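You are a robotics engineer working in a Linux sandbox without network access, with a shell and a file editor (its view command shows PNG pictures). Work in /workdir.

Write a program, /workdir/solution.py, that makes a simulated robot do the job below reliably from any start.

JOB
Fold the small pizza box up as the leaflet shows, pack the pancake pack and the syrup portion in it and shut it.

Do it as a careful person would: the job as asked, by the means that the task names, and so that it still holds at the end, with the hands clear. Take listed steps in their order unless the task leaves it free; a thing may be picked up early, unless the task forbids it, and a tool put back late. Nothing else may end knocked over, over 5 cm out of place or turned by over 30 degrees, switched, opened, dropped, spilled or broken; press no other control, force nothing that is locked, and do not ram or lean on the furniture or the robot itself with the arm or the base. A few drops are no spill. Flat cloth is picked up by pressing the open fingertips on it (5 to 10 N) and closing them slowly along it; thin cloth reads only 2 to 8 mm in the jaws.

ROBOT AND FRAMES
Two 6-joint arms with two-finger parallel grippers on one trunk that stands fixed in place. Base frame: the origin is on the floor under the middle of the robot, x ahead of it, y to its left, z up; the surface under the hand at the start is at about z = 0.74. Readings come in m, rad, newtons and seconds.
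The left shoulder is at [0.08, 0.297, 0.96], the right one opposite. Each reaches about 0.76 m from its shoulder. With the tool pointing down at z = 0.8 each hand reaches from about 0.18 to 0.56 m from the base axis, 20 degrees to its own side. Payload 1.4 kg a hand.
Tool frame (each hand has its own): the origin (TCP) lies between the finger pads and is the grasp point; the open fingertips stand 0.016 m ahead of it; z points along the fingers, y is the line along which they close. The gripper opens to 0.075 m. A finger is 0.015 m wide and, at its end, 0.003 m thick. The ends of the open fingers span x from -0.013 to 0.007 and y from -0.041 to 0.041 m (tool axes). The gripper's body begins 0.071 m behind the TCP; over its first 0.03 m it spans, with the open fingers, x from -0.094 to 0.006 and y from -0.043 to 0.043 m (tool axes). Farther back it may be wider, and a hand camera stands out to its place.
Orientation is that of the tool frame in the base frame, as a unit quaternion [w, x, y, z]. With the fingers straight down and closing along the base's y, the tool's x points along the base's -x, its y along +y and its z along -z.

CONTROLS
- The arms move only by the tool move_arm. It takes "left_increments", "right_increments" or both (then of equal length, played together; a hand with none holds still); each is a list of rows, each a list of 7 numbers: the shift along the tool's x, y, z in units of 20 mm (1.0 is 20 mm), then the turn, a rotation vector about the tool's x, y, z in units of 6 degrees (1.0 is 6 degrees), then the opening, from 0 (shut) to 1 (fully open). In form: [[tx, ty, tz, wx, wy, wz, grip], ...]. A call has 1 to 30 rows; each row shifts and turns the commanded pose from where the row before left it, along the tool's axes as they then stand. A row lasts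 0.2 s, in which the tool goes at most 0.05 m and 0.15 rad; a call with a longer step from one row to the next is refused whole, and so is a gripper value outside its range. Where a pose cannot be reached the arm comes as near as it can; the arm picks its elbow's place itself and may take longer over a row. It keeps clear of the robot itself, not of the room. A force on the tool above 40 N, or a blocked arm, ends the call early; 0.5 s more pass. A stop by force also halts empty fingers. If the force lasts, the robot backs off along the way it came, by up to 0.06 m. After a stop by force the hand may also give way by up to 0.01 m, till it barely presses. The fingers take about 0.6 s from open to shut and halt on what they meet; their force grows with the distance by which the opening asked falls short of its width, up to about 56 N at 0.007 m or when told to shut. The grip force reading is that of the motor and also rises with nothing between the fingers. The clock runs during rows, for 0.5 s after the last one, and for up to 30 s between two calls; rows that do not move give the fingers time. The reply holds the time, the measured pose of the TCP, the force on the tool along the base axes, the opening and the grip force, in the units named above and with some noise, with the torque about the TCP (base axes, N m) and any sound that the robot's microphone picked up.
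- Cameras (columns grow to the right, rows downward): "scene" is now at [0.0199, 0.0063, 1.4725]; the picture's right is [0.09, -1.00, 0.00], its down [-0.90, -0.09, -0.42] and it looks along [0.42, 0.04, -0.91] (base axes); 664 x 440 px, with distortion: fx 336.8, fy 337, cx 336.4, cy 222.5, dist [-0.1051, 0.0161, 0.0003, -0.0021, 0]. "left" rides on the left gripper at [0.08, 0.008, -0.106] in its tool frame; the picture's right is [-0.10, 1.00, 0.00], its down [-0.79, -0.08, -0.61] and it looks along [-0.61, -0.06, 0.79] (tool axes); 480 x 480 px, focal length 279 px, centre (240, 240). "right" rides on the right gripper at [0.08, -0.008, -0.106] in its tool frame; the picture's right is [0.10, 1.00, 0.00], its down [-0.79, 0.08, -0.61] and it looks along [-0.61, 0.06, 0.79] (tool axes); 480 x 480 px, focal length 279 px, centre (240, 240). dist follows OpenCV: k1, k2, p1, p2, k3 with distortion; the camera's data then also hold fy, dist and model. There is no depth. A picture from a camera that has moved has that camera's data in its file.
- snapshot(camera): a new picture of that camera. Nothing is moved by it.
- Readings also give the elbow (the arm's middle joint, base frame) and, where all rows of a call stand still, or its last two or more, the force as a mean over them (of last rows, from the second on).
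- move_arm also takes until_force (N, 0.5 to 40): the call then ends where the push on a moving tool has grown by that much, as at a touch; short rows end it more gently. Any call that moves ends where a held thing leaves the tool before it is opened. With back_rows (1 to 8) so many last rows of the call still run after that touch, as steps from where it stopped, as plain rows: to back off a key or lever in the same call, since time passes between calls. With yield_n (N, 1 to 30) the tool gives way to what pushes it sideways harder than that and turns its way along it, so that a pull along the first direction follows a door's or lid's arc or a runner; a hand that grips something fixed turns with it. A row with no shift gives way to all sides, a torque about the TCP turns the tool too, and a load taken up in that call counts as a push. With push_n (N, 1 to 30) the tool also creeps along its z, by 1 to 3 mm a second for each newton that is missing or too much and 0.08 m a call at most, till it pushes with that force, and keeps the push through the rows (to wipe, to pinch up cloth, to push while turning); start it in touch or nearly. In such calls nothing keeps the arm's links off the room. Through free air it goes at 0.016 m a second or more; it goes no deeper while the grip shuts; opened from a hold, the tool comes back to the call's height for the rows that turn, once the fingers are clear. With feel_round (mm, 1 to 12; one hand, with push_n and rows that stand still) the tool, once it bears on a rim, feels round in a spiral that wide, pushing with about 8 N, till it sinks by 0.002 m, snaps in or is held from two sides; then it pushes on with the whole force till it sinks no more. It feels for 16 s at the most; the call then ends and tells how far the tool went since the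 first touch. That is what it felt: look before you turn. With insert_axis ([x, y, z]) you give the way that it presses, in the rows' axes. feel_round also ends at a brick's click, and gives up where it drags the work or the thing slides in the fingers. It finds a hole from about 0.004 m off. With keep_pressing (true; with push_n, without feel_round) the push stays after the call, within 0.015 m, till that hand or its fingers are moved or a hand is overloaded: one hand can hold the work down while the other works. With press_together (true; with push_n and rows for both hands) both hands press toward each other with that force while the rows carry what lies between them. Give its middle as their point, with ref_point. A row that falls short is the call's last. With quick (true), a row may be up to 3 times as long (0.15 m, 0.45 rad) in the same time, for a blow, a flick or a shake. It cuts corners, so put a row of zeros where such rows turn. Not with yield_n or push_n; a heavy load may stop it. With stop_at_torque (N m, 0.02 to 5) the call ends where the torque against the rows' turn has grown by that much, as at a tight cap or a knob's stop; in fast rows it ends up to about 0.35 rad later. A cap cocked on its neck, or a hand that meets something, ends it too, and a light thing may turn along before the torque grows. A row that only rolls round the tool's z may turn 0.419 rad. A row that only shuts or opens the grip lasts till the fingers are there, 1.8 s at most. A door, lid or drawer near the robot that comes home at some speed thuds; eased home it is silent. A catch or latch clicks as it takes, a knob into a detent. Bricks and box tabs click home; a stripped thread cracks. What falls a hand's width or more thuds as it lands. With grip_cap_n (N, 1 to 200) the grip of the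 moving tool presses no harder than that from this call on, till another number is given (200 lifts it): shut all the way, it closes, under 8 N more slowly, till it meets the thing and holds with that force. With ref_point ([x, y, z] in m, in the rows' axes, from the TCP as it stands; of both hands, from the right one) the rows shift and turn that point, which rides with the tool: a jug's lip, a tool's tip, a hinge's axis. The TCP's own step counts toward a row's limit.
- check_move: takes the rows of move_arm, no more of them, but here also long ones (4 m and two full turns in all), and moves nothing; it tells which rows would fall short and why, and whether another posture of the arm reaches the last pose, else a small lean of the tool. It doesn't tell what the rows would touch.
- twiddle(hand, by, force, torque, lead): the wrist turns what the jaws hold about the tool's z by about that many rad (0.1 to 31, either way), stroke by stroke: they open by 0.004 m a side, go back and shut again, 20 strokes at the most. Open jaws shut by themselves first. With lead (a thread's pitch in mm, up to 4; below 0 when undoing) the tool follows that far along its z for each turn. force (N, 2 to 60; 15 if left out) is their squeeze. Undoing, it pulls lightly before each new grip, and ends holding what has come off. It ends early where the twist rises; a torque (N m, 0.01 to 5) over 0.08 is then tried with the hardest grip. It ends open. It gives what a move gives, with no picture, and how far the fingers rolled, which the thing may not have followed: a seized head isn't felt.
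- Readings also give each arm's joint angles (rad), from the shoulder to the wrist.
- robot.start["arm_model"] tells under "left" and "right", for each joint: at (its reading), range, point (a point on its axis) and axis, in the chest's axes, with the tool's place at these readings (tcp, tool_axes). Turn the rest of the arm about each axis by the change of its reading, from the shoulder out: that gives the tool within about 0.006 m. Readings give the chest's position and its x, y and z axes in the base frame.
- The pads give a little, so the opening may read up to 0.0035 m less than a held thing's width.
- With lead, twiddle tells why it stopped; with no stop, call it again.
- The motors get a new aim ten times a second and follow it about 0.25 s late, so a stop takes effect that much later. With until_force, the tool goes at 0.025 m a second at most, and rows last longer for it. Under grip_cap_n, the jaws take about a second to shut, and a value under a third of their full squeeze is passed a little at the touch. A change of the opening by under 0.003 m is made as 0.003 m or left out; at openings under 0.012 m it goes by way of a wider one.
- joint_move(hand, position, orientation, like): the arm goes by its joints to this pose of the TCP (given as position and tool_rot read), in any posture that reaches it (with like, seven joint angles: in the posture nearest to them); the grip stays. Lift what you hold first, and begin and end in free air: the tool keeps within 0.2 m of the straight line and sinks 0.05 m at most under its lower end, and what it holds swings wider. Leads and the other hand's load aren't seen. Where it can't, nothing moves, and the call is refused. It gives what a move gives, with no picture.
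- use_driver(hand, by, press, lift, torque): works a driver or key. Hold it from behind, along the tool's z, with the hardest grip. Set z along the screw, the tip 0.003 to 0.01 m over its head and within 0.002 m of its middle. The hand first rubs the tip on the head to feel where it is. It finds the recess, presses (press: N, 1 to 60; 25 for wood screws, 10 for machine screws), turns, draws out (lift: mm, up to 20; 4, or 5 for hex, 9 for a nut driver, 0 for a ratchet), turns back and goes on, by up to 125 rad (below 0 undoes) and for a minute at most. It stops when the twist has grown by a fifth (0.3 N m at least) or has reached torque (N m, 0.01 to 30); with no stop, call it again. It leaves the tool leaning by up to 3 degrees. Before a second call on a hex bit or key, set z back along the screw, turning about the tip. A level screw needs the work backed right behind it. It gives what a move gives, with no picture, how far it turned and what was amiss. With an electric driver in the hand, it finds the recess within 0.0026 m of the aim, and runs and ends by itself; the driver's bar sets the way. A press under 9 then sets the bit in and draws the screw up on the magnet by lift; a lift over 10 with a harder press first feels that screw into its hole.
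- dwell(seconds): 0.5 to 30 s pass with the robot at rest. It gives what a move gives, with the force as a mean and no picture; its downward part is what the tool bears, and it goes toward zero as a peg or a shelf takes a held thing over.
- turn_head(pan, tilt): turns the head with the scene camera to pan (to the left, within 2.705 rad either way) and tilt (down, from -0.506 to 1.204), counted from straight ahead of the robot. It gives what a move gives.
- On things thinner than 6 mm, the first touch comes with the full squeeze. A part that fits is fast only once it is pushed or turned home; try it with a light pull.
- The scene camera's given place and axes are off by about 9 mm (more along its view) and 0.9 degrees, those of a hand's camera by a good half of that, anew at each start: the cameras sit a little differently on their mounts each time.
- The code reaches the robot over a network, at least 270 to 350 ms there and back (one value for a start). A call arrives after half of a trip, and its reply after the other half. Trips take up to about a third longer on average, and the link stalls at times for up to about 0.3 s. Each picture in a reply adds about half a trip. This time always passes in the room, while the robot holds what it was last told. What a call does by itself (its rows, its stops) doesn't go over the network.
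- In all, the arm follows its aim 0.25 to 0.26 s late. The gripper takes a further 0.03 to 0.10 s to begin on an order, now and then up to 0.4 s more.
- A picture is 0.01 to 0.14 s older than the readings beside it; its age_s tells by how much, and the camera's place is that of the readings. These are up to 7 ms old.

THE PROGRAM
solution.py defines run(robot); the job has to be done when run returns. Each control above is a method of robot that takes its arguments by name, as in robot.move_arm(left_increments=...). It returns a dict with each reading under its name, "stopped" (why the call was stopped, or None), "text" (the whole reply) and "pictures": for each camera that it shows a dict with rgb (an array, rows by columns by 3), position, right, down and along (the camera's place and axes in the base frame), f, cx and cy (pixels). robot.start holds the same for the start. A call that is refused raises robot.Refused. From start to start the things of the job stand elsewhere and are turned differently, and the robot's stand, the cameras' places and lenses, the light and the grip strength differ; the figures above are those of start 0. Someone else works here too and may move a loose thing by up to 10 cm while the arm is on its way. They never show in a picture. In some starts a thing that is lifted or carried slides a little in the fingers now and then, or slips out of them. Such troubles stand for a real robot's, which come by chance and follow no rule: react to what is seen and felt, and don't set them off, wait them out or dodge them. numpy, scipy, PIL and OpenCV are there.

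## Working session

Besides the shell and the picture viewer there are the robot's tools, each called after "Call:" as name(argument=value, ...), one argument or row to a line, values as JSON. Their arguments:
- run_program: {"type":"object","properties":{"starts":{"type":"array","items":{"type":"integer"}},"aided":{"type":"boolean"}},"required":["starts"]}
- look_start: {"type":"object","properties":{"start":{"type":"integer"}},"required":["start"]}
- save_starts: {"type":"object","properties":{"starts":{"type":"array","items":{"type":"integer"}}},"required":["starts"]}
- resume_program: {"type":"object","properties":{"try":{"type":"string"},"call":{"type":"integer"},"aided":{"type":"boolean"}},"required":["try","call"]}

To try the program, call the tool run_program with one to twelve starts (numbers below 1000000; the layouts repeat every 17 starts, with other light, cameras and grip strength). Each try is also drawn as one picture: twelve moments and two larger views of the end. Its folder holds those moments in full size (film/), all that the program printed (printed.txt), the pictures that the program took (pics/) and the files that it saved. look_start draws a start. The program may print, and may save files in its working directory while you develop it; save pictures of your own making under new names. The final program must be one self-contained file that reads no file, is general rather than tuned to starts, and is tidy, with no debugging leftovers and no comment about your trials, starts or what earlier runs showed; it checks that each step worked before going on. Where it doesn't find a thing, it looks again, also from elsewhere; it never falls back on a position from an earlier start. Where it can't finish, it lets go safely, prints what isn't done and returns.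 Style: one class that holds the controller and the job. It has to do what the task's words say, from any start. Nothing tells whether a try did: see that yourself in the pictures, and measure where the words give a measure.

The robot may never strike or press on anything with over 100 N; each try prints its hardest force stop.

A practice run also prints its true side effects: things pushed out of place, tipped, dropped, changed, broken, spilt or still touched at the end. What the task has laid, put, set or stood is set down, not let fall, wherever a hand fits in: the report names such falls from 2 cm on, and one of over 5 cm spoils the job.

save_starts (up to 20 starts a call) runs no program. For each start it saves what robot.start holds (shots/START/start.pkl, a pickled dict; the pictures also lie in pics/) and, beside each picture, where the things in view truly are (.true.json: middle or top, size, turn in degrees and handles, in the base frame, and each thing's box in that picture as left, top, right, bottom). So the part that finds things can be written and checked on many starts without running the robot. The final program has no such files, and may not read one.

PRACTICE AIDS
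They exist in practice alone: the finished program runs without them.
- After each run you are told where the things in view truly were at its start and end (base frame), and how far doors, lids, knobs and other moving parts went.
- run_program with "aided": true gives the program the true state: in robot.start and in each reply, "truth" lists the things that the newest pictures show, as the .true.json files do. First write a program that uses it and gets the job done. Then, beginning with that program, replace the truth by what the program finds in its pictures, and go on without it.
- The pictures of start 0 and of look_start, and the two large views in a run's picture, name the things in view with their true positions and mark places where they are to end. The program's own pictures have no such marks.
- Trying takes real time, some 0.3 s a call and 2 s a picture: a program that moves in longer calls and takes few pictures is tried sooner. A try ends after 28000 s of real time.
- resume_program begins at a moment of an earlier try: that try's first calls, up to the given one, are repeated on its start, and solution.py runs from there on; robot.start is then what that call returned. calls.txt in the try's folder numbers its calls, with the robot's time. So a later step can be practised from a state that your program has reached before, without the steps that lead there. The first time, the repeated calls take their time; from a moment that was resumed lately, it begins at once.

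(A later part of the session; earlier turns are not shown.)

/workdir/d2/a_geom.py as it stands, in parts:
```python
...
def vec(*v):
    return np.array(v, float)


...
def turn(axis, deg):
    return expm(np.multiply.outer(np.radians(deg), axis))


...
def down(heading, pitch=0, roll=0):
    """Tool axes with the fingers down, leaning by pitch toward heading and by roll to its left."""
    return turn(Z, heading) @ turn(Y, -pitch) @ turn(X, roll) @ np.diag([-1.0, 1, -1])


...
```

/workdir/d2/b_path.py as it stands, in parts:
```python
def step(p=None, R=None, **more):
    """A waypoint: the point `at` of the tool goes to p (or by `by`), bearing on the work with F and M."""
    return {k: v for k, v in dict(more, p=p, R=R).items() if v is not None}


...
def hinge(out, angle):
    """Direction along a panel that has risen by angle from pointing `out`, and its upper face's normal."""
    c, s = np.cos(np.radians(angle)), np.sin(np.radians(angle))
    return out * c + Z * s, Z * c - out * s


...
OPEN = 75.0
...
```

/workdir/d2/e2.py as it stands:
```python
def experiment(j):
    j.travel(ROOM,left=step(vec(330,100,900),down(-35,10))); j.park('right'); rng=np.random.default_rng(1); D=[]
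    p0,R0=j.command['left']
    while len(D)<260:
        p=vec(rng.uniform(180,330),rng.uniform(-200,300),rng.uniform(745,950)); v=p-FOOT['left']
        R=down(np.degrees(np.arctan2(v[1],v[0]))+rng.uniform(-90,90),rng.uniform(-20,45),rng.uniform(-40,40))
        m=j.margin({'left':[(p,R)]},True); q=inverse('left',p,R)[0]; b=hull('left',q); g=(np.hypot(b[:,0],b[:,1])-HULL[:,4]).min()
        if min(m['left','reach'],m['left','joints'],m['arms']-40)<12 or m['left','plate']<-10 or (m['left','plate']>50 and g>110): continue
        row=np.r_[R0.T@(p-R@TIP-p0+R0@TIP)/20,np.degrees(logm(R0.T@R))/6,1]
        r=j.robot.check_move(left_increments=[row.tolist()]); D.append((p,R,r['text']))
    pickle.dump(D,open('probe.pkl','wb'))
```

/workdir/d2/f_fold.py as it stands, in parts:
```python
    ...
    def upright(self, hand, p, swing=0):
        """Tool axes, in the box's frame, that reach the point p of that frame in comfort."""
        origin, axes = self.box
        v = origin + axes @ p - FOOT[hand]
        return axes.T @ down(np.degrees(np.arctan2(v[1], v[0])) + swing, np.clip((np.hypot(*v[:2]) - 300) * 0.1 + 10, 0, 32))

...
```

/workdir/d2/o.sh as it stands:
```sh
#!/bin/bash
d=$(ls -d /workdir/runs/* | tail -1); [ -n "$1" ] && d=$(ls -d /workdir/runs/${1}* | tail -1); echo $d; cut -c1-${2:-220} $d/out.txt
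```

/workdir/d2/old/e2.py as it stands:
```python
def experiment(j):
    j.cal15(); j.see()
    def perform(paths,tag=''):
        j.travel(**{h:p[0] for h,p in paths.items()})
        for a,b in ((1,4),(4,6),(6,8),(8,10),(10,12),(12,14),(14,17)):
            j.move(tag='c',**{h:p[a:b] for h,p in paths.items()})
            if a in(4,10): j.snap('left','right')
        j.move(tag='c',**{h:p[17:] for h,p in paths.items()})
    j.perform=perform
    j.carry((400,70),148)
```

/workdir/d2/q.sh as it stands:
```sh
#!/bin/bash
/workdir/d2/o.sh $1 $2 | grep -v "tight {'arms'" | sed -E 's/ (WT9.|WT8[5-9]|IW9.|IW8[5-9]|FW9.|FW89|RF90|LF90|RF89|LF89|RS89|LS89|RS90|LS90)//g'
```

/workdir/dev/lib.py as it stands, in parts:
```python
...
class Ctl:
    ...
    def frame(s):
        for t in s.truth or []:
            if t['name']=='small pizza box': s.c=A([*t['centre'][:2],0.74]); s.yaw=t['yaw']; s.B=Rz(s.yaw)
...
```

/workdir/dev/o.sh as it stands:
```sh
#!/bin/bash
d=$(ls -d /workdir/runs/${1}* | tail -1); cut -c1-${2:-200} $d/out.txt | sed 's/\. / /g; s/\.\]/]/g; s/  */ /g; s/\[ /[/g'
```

```bash
cd /workdir/d2; mkdir -p old2; cp *.py old2/; rm f_fold.py g_lid.py e2.py
cat > c_ways.py <<'E'


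# ---- Paths of the fingertips, in the box's frame. Most come in parts, between which the job checks how things stand.
def pin(p, R, press, width=0):
    """The fingertips come down on the card and hold it on the table."""
    return [step(p + 60 * Z, R, width=width), step(p + 12 * Z, speed=25), step(p, speed=5), step(F=-6 * Z), step(F=-press * Z)]


UNPIN = [step(F=-6 * Z), step(rows=2), step(by=15 * Z, speed=8), step(by=60 * Z)]


def prise(crease, out, length, R0, start, inset=14):
    """One finger pins the card inside the crease, the other nips the panel's edge and the hand rolls it up."""
    axis, inner = np.cross(out, Z), -np.sign(R0[:, 1] @ out) * Y / 2
    spot, force = crease - inset * out + 3 * Z, -3 * out - 20 * Z
    above = max(0, length * np.sin(np.radians(start)) - 3)

    def nip(angle):
        edge = inset * out + length * hinge(out, angle)[0] - 3 * Z
        span = np.linalg.norm(edge)
        return np.degrees(np.arctan2(edge[2], edge @ out) - np.arcsin(above / span)), np.sqrt(span ** 2 - above ** 2)

    flat, wide = turn(axis, -3.5) @ R0, min(OPEN, inset + length + 9)
    plant = [step(spot + 45 * Z, flat, width=wide, at=inner * wide), step(spot + 10 * Z, at=inner * wide, speed=15),
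             step(spot, at=inner * wide, speed=5), step(F=-6 * Z, at=inner * wide * 0.7), step(F=-20 * Z, at=inner * wide * 0.8)]
    shut = [step(spot, F=force, M=-100 * axis, at=inner * nip(start)[1], width=0, rows=6)]
    roll = []
    for angle in np.arange(min(62, 2 * start + 40), start + 2, -5)[::-1]:
        tilt, span = nip(angle)
        ease = np.clip(angle / 35, 0, 1)
        roll.append(step(spot, turn(axis, tilt) @ R0, F=force + ease * (2 * out + 5 * Z), M=axis * min(150, 10 * (angle - start)),
                         at=inner * span, rows=2))
    leave = [step(spot, F=-12 * Z, at=inner * wide, width=wide, rows=3), step(spot, flat, F=-5 * Z, at=inner * wide),
             step(), step(by=14 * Z, speed=10), step(by=31 * Z)]
    return plant, shut, roll, leave


def clamp(crease, out, length, R0, start, tilt):
    """The outer finger goes down beside the raised edge; the jaws shut and rise till they hold the panel's faces."""
    axis, outer = np.cross(out, Z), np.sign(R0[:, 1] @ out) * Y / 2
    along = -hinge(out, 90 - tilt)[0]
    edge = lambda angle: crease + 1.5 * Z + length * hinge(out, angle)[0] - 1.5 * hinge(out, angle)[1]
    depth = min(22, (edge(start)[2] - 2) / -along[2])
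    span = lambda angle: (3 + depth * np.cos(np.radians(angle + tilt))) / np.sin(np.radians(angle + tilt))
    tip, clear = edge(start) + depth * along, (12 - depth * along @ out) * out
    wide = min(OPEN, span(start) + 14 + clear @ out)
    path = [step(tip + clear + 45 * Z, turn(axis, -tilt) @ R0, width=wide, at=outer * wide),
            step(tip + clear + 8 * Z, at=outer * wide, speed=15), step(tip + clear, at=outer * wide, speed=5),
            step(tip, at=outer * wide, speed=8), step(tip, at=outer * span(start), width=span(start), rows=4)]
    for angle in np.linspace(start, 90 - tilt, 12)[1:]:
        path.append(step(edge(angle) + depth * along, at=outer * span(angle), width=span(angle) * (span(angle) > 12),
                         F=-3 * Z, M=axis * min(150, 7 * (angle - start)), rows=1))
    return path + [step(F=-3 * Z, M=axis * 150, width=0, rows=4)], length - depth


def between(start, end):
    """Angles from just after start to end, some 6 degrees apart."""
    return np.linspace(start, end, 2 + int(np.abs(np.subtract(end, start)).max() / 6))[1:]


def swing(crease, out, radius, R0, start, end, moment):
    """Turns a panel that is held by its faces about its crease."""
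    axis = np.cross(out, Z)
    return [step(crease + 1.5 * Z + radius * hinge(out, a)[0], turn(axis, a - 90) @ R0, F=-3 * Z, M=axis * moment, rows=1)
            for a in between(start, end)]


def twist(foot, up, along, inward, radius, depth, flip, lean, start, end, moment):
    """Takes a flap from the end of its crease and twists it. The flap points `along` at 0 and `inward` at 90."""
    axis = np.cross(along, inward)
    fingers = -up * np.cos(np.radians(lean)) - along * np.sin(np.radians(lean))
    R0 = np.c_[np.cross(flip * inward, fingers), flip * inward, fingers]
    held = lambda a, **more: step(foot + turn(axis, a) @ along * radius, turn(axis, a) @ R0, **more)
    first = held(start)
    take = [step(first["p"] - first["R"][:, 2] * (depth + 18), first["R"], width=36), dict(first, speed=15), step(width=0, rows=4)]
    fold = [held(a, M=axis * moment * min(1, (a - start) / 30), rows=1) for a in between(start, end)] + [step(M=axis * moment, rows=3)]
    leave = [held(a, rows=1) for a in between(end, max(start, 0.6 * end))]
    return take, fold + leave, [step(width=26, rows=3), step(by=-leave[-1]["R"][:, 2] * (depth + 18), speed=20)]


def on_front(wall, bend, reach, off=0):
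    """The point `reach` along the inner wall and `off` its outer face, for the front wall's angle and the bend at its top."""
    along, inward = hinge(-Y, wall + bend)
    top = vec(0, -86.5, 1.5) + 51 * hinge(-Y, wall)[0] + 6.9 * hinge(-Y, wall + max(bend / 4, bend - 35))[0]
    return top + reach * along - off * inward


def steady(angle, lean):
    """Takes the far side wall from above and sets it upright."""
    at = lambda a, radius=31, **more: step(vec(-81.5, 50, 1.5) + radius * hinge(-X, a)[0], turn(Y, a - 90) @ down(-90, lean), **more)
    return [at(angle, 85, width=36), at(angle, speed=15), step(width=0, rows=5)], [at(90, F=-3 * Z, rows=3), step(F=-9 * Z, rows=2)]


def roll_over(wall0, bend0, x=39.0, near=16):
    """One finger rolls the inner wall over the ears. The other first holds a side upright, then backs the front wall."""
    inner = -Y / 2

    def touch(wall, bend, radius, off, width, tilt, lean, spin=0, push=0, press=0, drag=0, **more):
        R = turn(Z, -spin) @ turn(X, lean) @ turn(Y, tilt) @ down(-90)
        along, inward = hinge(-Y, wall + bend)
        corner = 7 * R[:, 0] * np.clip(5 * R[:, 0] @ inward, -1, 1)
        clear = off + 1.5 + max(0, 6 * (R @ inner) @ inward)
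        return step(x * X + on_front(wall, bend, radius, clear) - corner, R, at=inner * width, width=width,
                    F=push * inward + drag * along - press * X, **more)

    def braced(bend, radius, lean, **more):
        drop = touch(89, bend, radius, 0, OPEN, 20, lean)["p"][2] - 38
        return touch(89, bend, radius, 0, np.hypot(drop, 45), np.degrees(np.arctan2(drop, 45)), lean, press=2.5, **more)

    first = touch(wall0, bend0, near, 18, OPEN, 28, 20)
    push = [dict(first, p=first["p"] + vec(0, -15, 45)), dict(first, speed=15)]
    push += [touch(wall0 + (89 - wall0) * u, bend0 + 8 * u, near, 0, OPEN, 28, 20, push=4 * u, drag=u, rows=1) for u in np.linspace(0, 1, 8)]
    over = [braced(bend0 + 12, near, 20, push=6, drag=2, rows=7)]
    over += [braced(bend, near, np.interp(bend, (40, 130), (20, 0)), push=12, drag=4, rows=3) for bend in np.linspace(45, 140, 7)]
    over += [braced(140, 28, 0, push=5, drag=4, rows=7)]
    over += [touch(89, 140, 28, 0, 68, 3, 0, push=4, rows=4), touch(89, 140, 28, 0, 68, 0, 0, 88, push=4, rows=14)]
    R = over[-1]["R"]
    pinch = [touch(89, 140, 28, 0, 32, 0, 0, 88, push=3, rows=7), step(vec(x, -80, 22), R, width=16, F=-2 * Z, rows=8),
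             step(vec(x, -83, 19), R, width=0, F=-4 * Z, rows=6), step(F=-4 * Z, rows=4)]
    return push, over, pinch


def tray_grip(pitch):
    """Takes the finished front wall between the jaws."""
    return [step(vec(0, -83, 80), down(180, pitch), width=40), step(vec(0, -83, 30), speed=15), step(width=0, rows=6)]


def tuck(pitch):
    """The open fingers push both back ears in and then hold the tray's floor down."""
    hold = [step(vec(0, 130, 85), down(90, pitch), width=52), step(vec(0, 130, 18), speed=15), step(vec(0, 75, 14), F=-2 * Y, speed=10),
            step(vec(0, 73, 3), F=-1 * Y, speed=5), step(F=-14 * Z)]
    return hold, [step(rows=3), step(vec(0, 80, 25), speed=8), step(vec(0, 76, 70), speed=10), step(vec(0, 40, 110))]


def on_lid(wall, lid, s):
    """The point s along the lid, the way along it, and its inner face's normal."""
    up, inward = hinge(Y, wall + lid)
    return vec(0, 86.5, 1.5) + 51.1 * hinge(Y, wall)[0] + s * up, up, inward


def lift_lid(R0, reach, *stops):
    """The flap in the jaws, through stops given as (back wall, lid, flap) angles."""
    return [step(on_lid(wall, lid, 163.1)[0] + reach * hinge(Y, wall + lid + flap)[0], turn(X, wall + lid + flap - 90) @ R0,
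                 F=hinge(Y, wall)[1], rows=1) for start, end in zip(stops, stops[1:]) for wall, lid, flap in between(start, end)]


def bend_flap(wall, lid, start, pitch, end):
    """Takes the flap by its tip and folds it, lowering the lid as the hand tilts."""
    def held(wall, angle, back=0, **more):
        slope = wall + lid + angle
        return step(on_lid(wall, lid, 163.1)[0] + (22 + back) * hinge(Y, slope)[0], turn(X, slope - 90) @ down(180, pitch), **more)

    take = [held(wall, start, 45, width=44), held(wall, start, speed=15), step(width=0, rows=4)]
    fold = [held(wall, angle, M=X * min(130, 5 * (angle - start)), rows=1) for angle in between(start, end)] + [step(M=130 * X, rows=3)]
    fold += [held(*pair, rows=1) for pair in between((wall, end), (wall - 5, 0.6 * end))]
    return take, fold, [step(width=30, rows=3), held(wall - 5, 0.6 * end, 45, speed=20)]


def shove(pitch, wall, lid, s, tilt, push=0, **more):
    """The shut fingers bear on the back of the lid at s."""
    p, _, inward = on_lid(wall, lid, s)
    return step(p - 3 * inward, turn(X, tilt - 90) @ down(180, pitch), width=0, F=push * inward, **more)


def cradle(side, wall, lid, s, lean, roll, rolled=1, gap=0, push=1, squeeze=0, **more):
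    """One finger bears on the back of the lid at s while the other one pushes a wing in."""
    p, up, inward = on_lid(wall, lid, s)
    width, tilt = 33 / np.sin(np.radians(roll)), turn(up, -side * roll * rolled)
    p = p - 4 * inward + side * X * (74 - width * np.cos(np.radians(roll)))
    fingers = tilt @ inward * np.cos(np.radians(lean)) - up * np.sin(np.radians(lean))
    width = min(OPEN, width + gap)
    return step(p, np.c_[np.cross(tilt @ X, fingers), tilt @ X, fingers], width=width, at=-side * Y * width / 2,
                F=push * inward - squeeze * side * X, **more)


def lip(lid, pitch, gap=0, roll=27, push=0, squeeze=0, **more):
    """One finger bears on the top of the lid while the other one pushes the flap in."""
    p, up, inward = on_lid(90, lid, 163.1)
    width = 60 + min(gap, 15)
    return step(p - 3 * inward + (gap - width + 5) * up, turn(X, roll + lid - 90) @ down(180, pitch), width=width, at=-Y * width / 2,
                F=push * inward + squeeze * Y, **more)


def backstop(pitch, gap=0, lift=0, **more):
    """The open fingertips stand behind the back wall."""
    return step(vec(0, 93 + gap, 28 + lift), down(-90, pitch), width=OPEN, **more)
E
python3 - <<'E'
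import numpy as np
from scipy.spatial.transform import Rotation as R
d=R.from_rotvec([0,0,-np.pi/2]).as_matrix()@np.diag([-1.,1,-1]); print(np.sign(d[:,1]@[1,0,0])*-1)
E
for r in 076 077 074 073; do ./q.sh $r 230 | head -24; done
```

```text
-1.0
/workdir/runs/076_start15
L88[2] l[3 -37 49] e[3 12 2] F[-1 0 -3] w60/1 | box[420 89] y155 BW90 LID85 RW88 LW88 FL120 
roll[4] l[4 -39 59] e[4 12 9] F[0 2 -9] w62/12 r[5 -1 1] | box[420 90] y155 BW90 LID82 RW88 LW88 FL118 
roll[6] l[4 -38 66] e[4 13 10] F[0 6 -17] w64/23 r[8 -1 1] | box[420 90] y155 BW88 LID81 RW88 LW88 FL114 
off[9] l[1 -49 104] e[1 3 -1] F[1 0 1] w60/0 r[1 133 85] e[1 0 -3] F[-1 0 0] w75/0 | box[421 88] y155 BW86 LID77 RW87 LW87 FL71 
box[421 88] y155 BW86 LID77 RW87 LW87 FL71
dwell[15] | box[421 88] y155 BW86 LID77 RW87 LW87 FL71 
/workdir/runs/077_start15
L85[2] l[3 -49 55] e[3 0 1] F[2 0 -1] w60/4 | box[424 96] y156 BW90 LID83 RW88 FL119 
roll[4] l[3 -55 55] e[3 3 -3] F[2 -1 -2] w75/0 | box[427 104] y156 BW88 LID88 RW88 FL99 
roll[6] l[2 -53 53] e[2 6 -4] F[1 0 0] w75/0 r[4 0 1] | box[425 104] y156 BW88 LID94 RW88 FL86 [('stopped in row 7 (left ha', 'the force on the tool passed its limit at 40 N (the readings are from ')]
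UNFINISHED halted
/workdir/runs/074_start15
cradle[2] r[-50 9 163] e[1 -3 6] F[2 2 -1] w75/0 | box[413 60] y156 LB90 BW90 LID32 RW72 LW73 FL59 
box[413 60] y156 LB90 BW90 LID32 RW72 LW73 FL59
near[7] l[73 1 152] e[0 -1 2] F[1 -1 -2] w75/0 | box[415 64] y154 RB90 LB90 BW90 LID32 RW72 LW73 FL59 
close[11] r[-45 1 158] e[-1 -3 7] F[0 -4 0] w68/1 l[58 -2 149] e[1 -6 -3] F[-3 -1 0] w47/1 | box[417 76] y154 RB90 LB90 BW90 LID36 RW105 LW80 FL59 
L42[15] r[-46 -12 150] e[-2 -4 10] F[1 -3 -3] w68/0 l[55 -13 141] e[-3 -4 1] F[-1 -1 -1] w47/0 | box[418 77] y155 RB90 LB90 BW90 LID40 RW110 LW81 FL59 
L50[17] r[-47 -25 140] e[-3 -6 15] F[2 -1 -2] w68/0 l[48 -19 135] e[-10 1 10] F[-3 -1 -1] w47/1 | box[421 82] y156 RB90 LB90 BW90 LID40 RW119 LW81 FL59 
L60[19] r[-37 -38 114] e[8 -7 8] F[2 2 -1] w68/1 l[48 -32 115] e[-10 -1 9] F[-3 -1 -1] w47/1 | box[420 83] y156 RB90 LB90 BW90 LID52 RW121 LW104 FL59 
off[21] l[67 -36 99] e[-1 0 2] F[1 0 -1] w75/0 r[-46 -33 103] e[1 -2 -1] F[-2 -1 0] w75/0 | box[417 83] y155 RB90 LB90 BW90 LID55 RW87 LW87 FL59 
off[23] l[89 -15 147] e[1 1 0] F[0 0 1] w75/0 | box[417 83] y155 RB90 LB90 BW90 LID55 RW87 LW87 FL59 
off[25] r[-50 -8 133] e[0 0 -6] F[-2 -2 0] w75/0 | box[417 83] y155 RB90 LB90 BW90 LID55 RW87 LW87 FL59 
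off[27] r[-50 13 158] e[1 -5 -3] F[1 2 -1] w75/0 | box[417 83] y155 RB90 LB90 BW90 LID55 RW87 LW87 FL59 
/workdir/runs/073_start15
ridge[2] r[-64 -7 162] e[1 5 -7] F[-2 -2 -1] w70/0 | box[413 60] y156 LB90 BW90 LID36 RW72 LW73 FL59 
near[5] l[106 6 126] e[3 0 1] F[-1 0 1] | box[412 61] y164 RB90 LB90 BW90 LID35 RW74 LW73 FL58 
close[7] r[-74 -12 164] e[-17 0 -4] F[6 -1 -1] w56/2 r[0 4 -2] l[92 3 124] e[9 -4 -1] F[-7 1 0] | box[425 57] y165 RB90 LB90 BW90 LID36 RW75 LW79 FL60 
L42[9] r[-75 -24 158] e[-19 4 5] F[7 -2 -1] w56/1 r[-1 4 -2] l[90 -8 113] e[7 -5 0] F[-5 1 -1] | box[428 58] y165 RB90 LB90 BW90 LID40 RW78 LW78 FL63 
L50[11] r[-68 -46 157] e[-12 -5 20] F[3 0 -3] w56/0 r[-3 3 0] l[80 -14 105] e[-3 -3 5] F[-4 0 -2] | box[452 75] y177 RB90 LB90 BW90 LID40 RW78 LW78 FL77 
L60[13] r[-66 -67 153] e[-9 -14 40] F[3 -2 -6] w56/0 r[-6 2 0] l[71 -17 93] e[-12 0 10] F[-4 0 -2] r[0 3 0] | box[472 96] y-168 RB90 LB90 BW90 LID41 RW78 LW77 FL94 
off[15] l[112 -17 84] e[-1 0 1] F[1 -1 0] r[-78 -66 148] e[-10 -13 34] F[0 -3 -4] w73/0 r[-5 2 0] | box[471 101] y-165 RB90 LB90 BW90 LID41 RW77 LW77 FL70 
off[17] r[-68 -24 152] e[0 0 -5] F[-2 -1 0] w73/0 | box[469 102] y-166 RB89 LB89 BW88 LID31 RW72 LW73 FL60 
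off[19] r[-68 46 203] e[0 -1 0] F[2 2 -1] w73/0 | box[468 102] y-167 RB88 LB88 BW66 LID26 RW72 LW73 FL60 
dwell[22] | box[468 102] y-167 RB88 LB88 BW66 LID26 RW72 LW73 FL60 
```

```bash
cd /workdir/d2; ./q.sh 075 230; ./q.sh 070 200 | tail -22 | head -14; ls /workdir/runs/075_start15; cat /workdir/runs/077_start15/printed.txt | tail -12
```

```text
/workdir/runs/075_start15
stop[3] r[1 95 30] e[1 0 2] F[-1 -1 -1] w75/0 | box[417 83] y155 RB90 LB90 BW90 LID55 RW87 LW87 FL59 
lip[6] l[0 -48 136] e[0 1 4] F[0 0 0] w75/0 | box[417 83] y155 RB90 LB90 BW90 LID55 RW87 LW87 FL59 
in[10] l[0 -30 114] e[0 5 3] F[-2 3 -1] w60/2 r[0 86 33] e[0 -7 5] F[-1 -4 0] w75/0 | box[419 87] y155 RB90 LB90 BW90 LID58 RW87 LW87 FL112 
L70[13] l[0 -35 93] e[0 9 4] F[1 2 -2] w60/1 | box[420 87] y155 RB90 LB90 BW90 LID65 RW87 LW87 FL118 
L77[15] l[1 -38 77] e[1 9 4] F[-1 1 -2] w60/2 | box[420 87] y155 RB90 LB90 BW90 LID72 RW87 LW87 FL120 
L83[17] l[1 -39 63] e[1 9 4] F[0 2 -2] w60/2 | box[420 87] y155 RB90 LB90 BW90 LID78 RW88 LW87 FL120 
off[20] l[1 -58 107] e[1 3 0] F[0 0 1] w75/0 r[2 131 86] e[2 -2 -2] F[0 1 1] w75/0 | box[423 95] y155 RB90 LB90 BW85 LID69 RW87 LW87 FL82 
home[24] l[-3 -57 61] e[-3 -2 5] F[-1 0 -9] | box[423 94] y155 RB90 LB90 BW90 LID88 RW88 LW87 FL21 
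home[26] l[-1 -56 57] e[-2 0 1] F[1 0 -13] | box[423 94] y155 RB90 LB90 BW90 LID89 RW88 LW87 FL2 
box[423 94] y155 RB90 LB90 BW88 LID87 RW88 LW87 FL24
dwell[32] | box[423 94] y155 RB90 LB90 BW88 LID87 RW88 LW87 FL24 
/workdir/runs/070_start15
carry[2] l[-37 -69 29] e[3 -1 -1] F[-1 1 0] w9/24 | box[413 60] y156 RB83 LB84 BW30 LID9 RW72 LW73 FL60 
  # choose ((61.09740149073177), ((-80.0), 0, -90))
take[6] l[99 -312 6] e[1 1 0] F[0 0 0] w52/4 | box[413 60] y156 RB84 LB84 BW30 LID9 RW72 LW73 FL60 
lift[7] l[99 -310 101] e[1 3 -5] F[1 1 2] w52/4 | box[413 60] y156 RB84 LB84 BW30 LID9 RW72 LW73 FL60 
over[8] l[-24 6 92] e[4 0 -2] F[-4 1 1] w52/5 | box[413 60] y156 RB84 LB84 BW30 LID9 RW72 LW73 FL60 
put[9] l[-25 7 11] e[3 1 2] F[1 0 0] w52/4 | box[413 60] y156 RB84 LB84 BW30 LID9 RW72 LW73 FL60 
free[10] l[-24 6 100] e[4 0 -4] F[-1 0 1] w62/0 | box[413 60] y156 RB84 LB84 BW30 LID9 RW72 LW73 FL60 
  # choose ((25.147958522400227), ((95.0), 10, 180))
take[14] r[-122 458 5] e[0 1 -1] F[0 0 0] w47/4 | box[413 60] y156 RB84 LB84 BW30 LID9 RW72 LW73 FL60 
lift[15] r[-121 457 102] e[1 0 -4] F[-1 0 2] w47/4 | box[413 60] y156 RB84 LB84 BW30 LID9 RW72 LW73 FL60 
over[16] r[42 7 92] e[4 1 -2] F[-1 0 1] w47/4 | box[413 60] y156 RB84 LB84 BW30 LID9 RW72 LW73 FL60 
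put[17] r[40 5 13] e[2 -1 4] F[-1 2 -3] w47/4 | box[413 60] y156 RB84 LB84 BW30 LID9 RW72 LW73 FL60 
free[18] r[38 5 103] e[0 -1 -1] F[1 2 -1] w58/0 | box[413 60] y156 RB84 LB84 BW30 LID9 RW72 LW73 FL60 
calls.txt
film
film.png
log.pkl
out.txt
pics
printed.txt
solution.py
```

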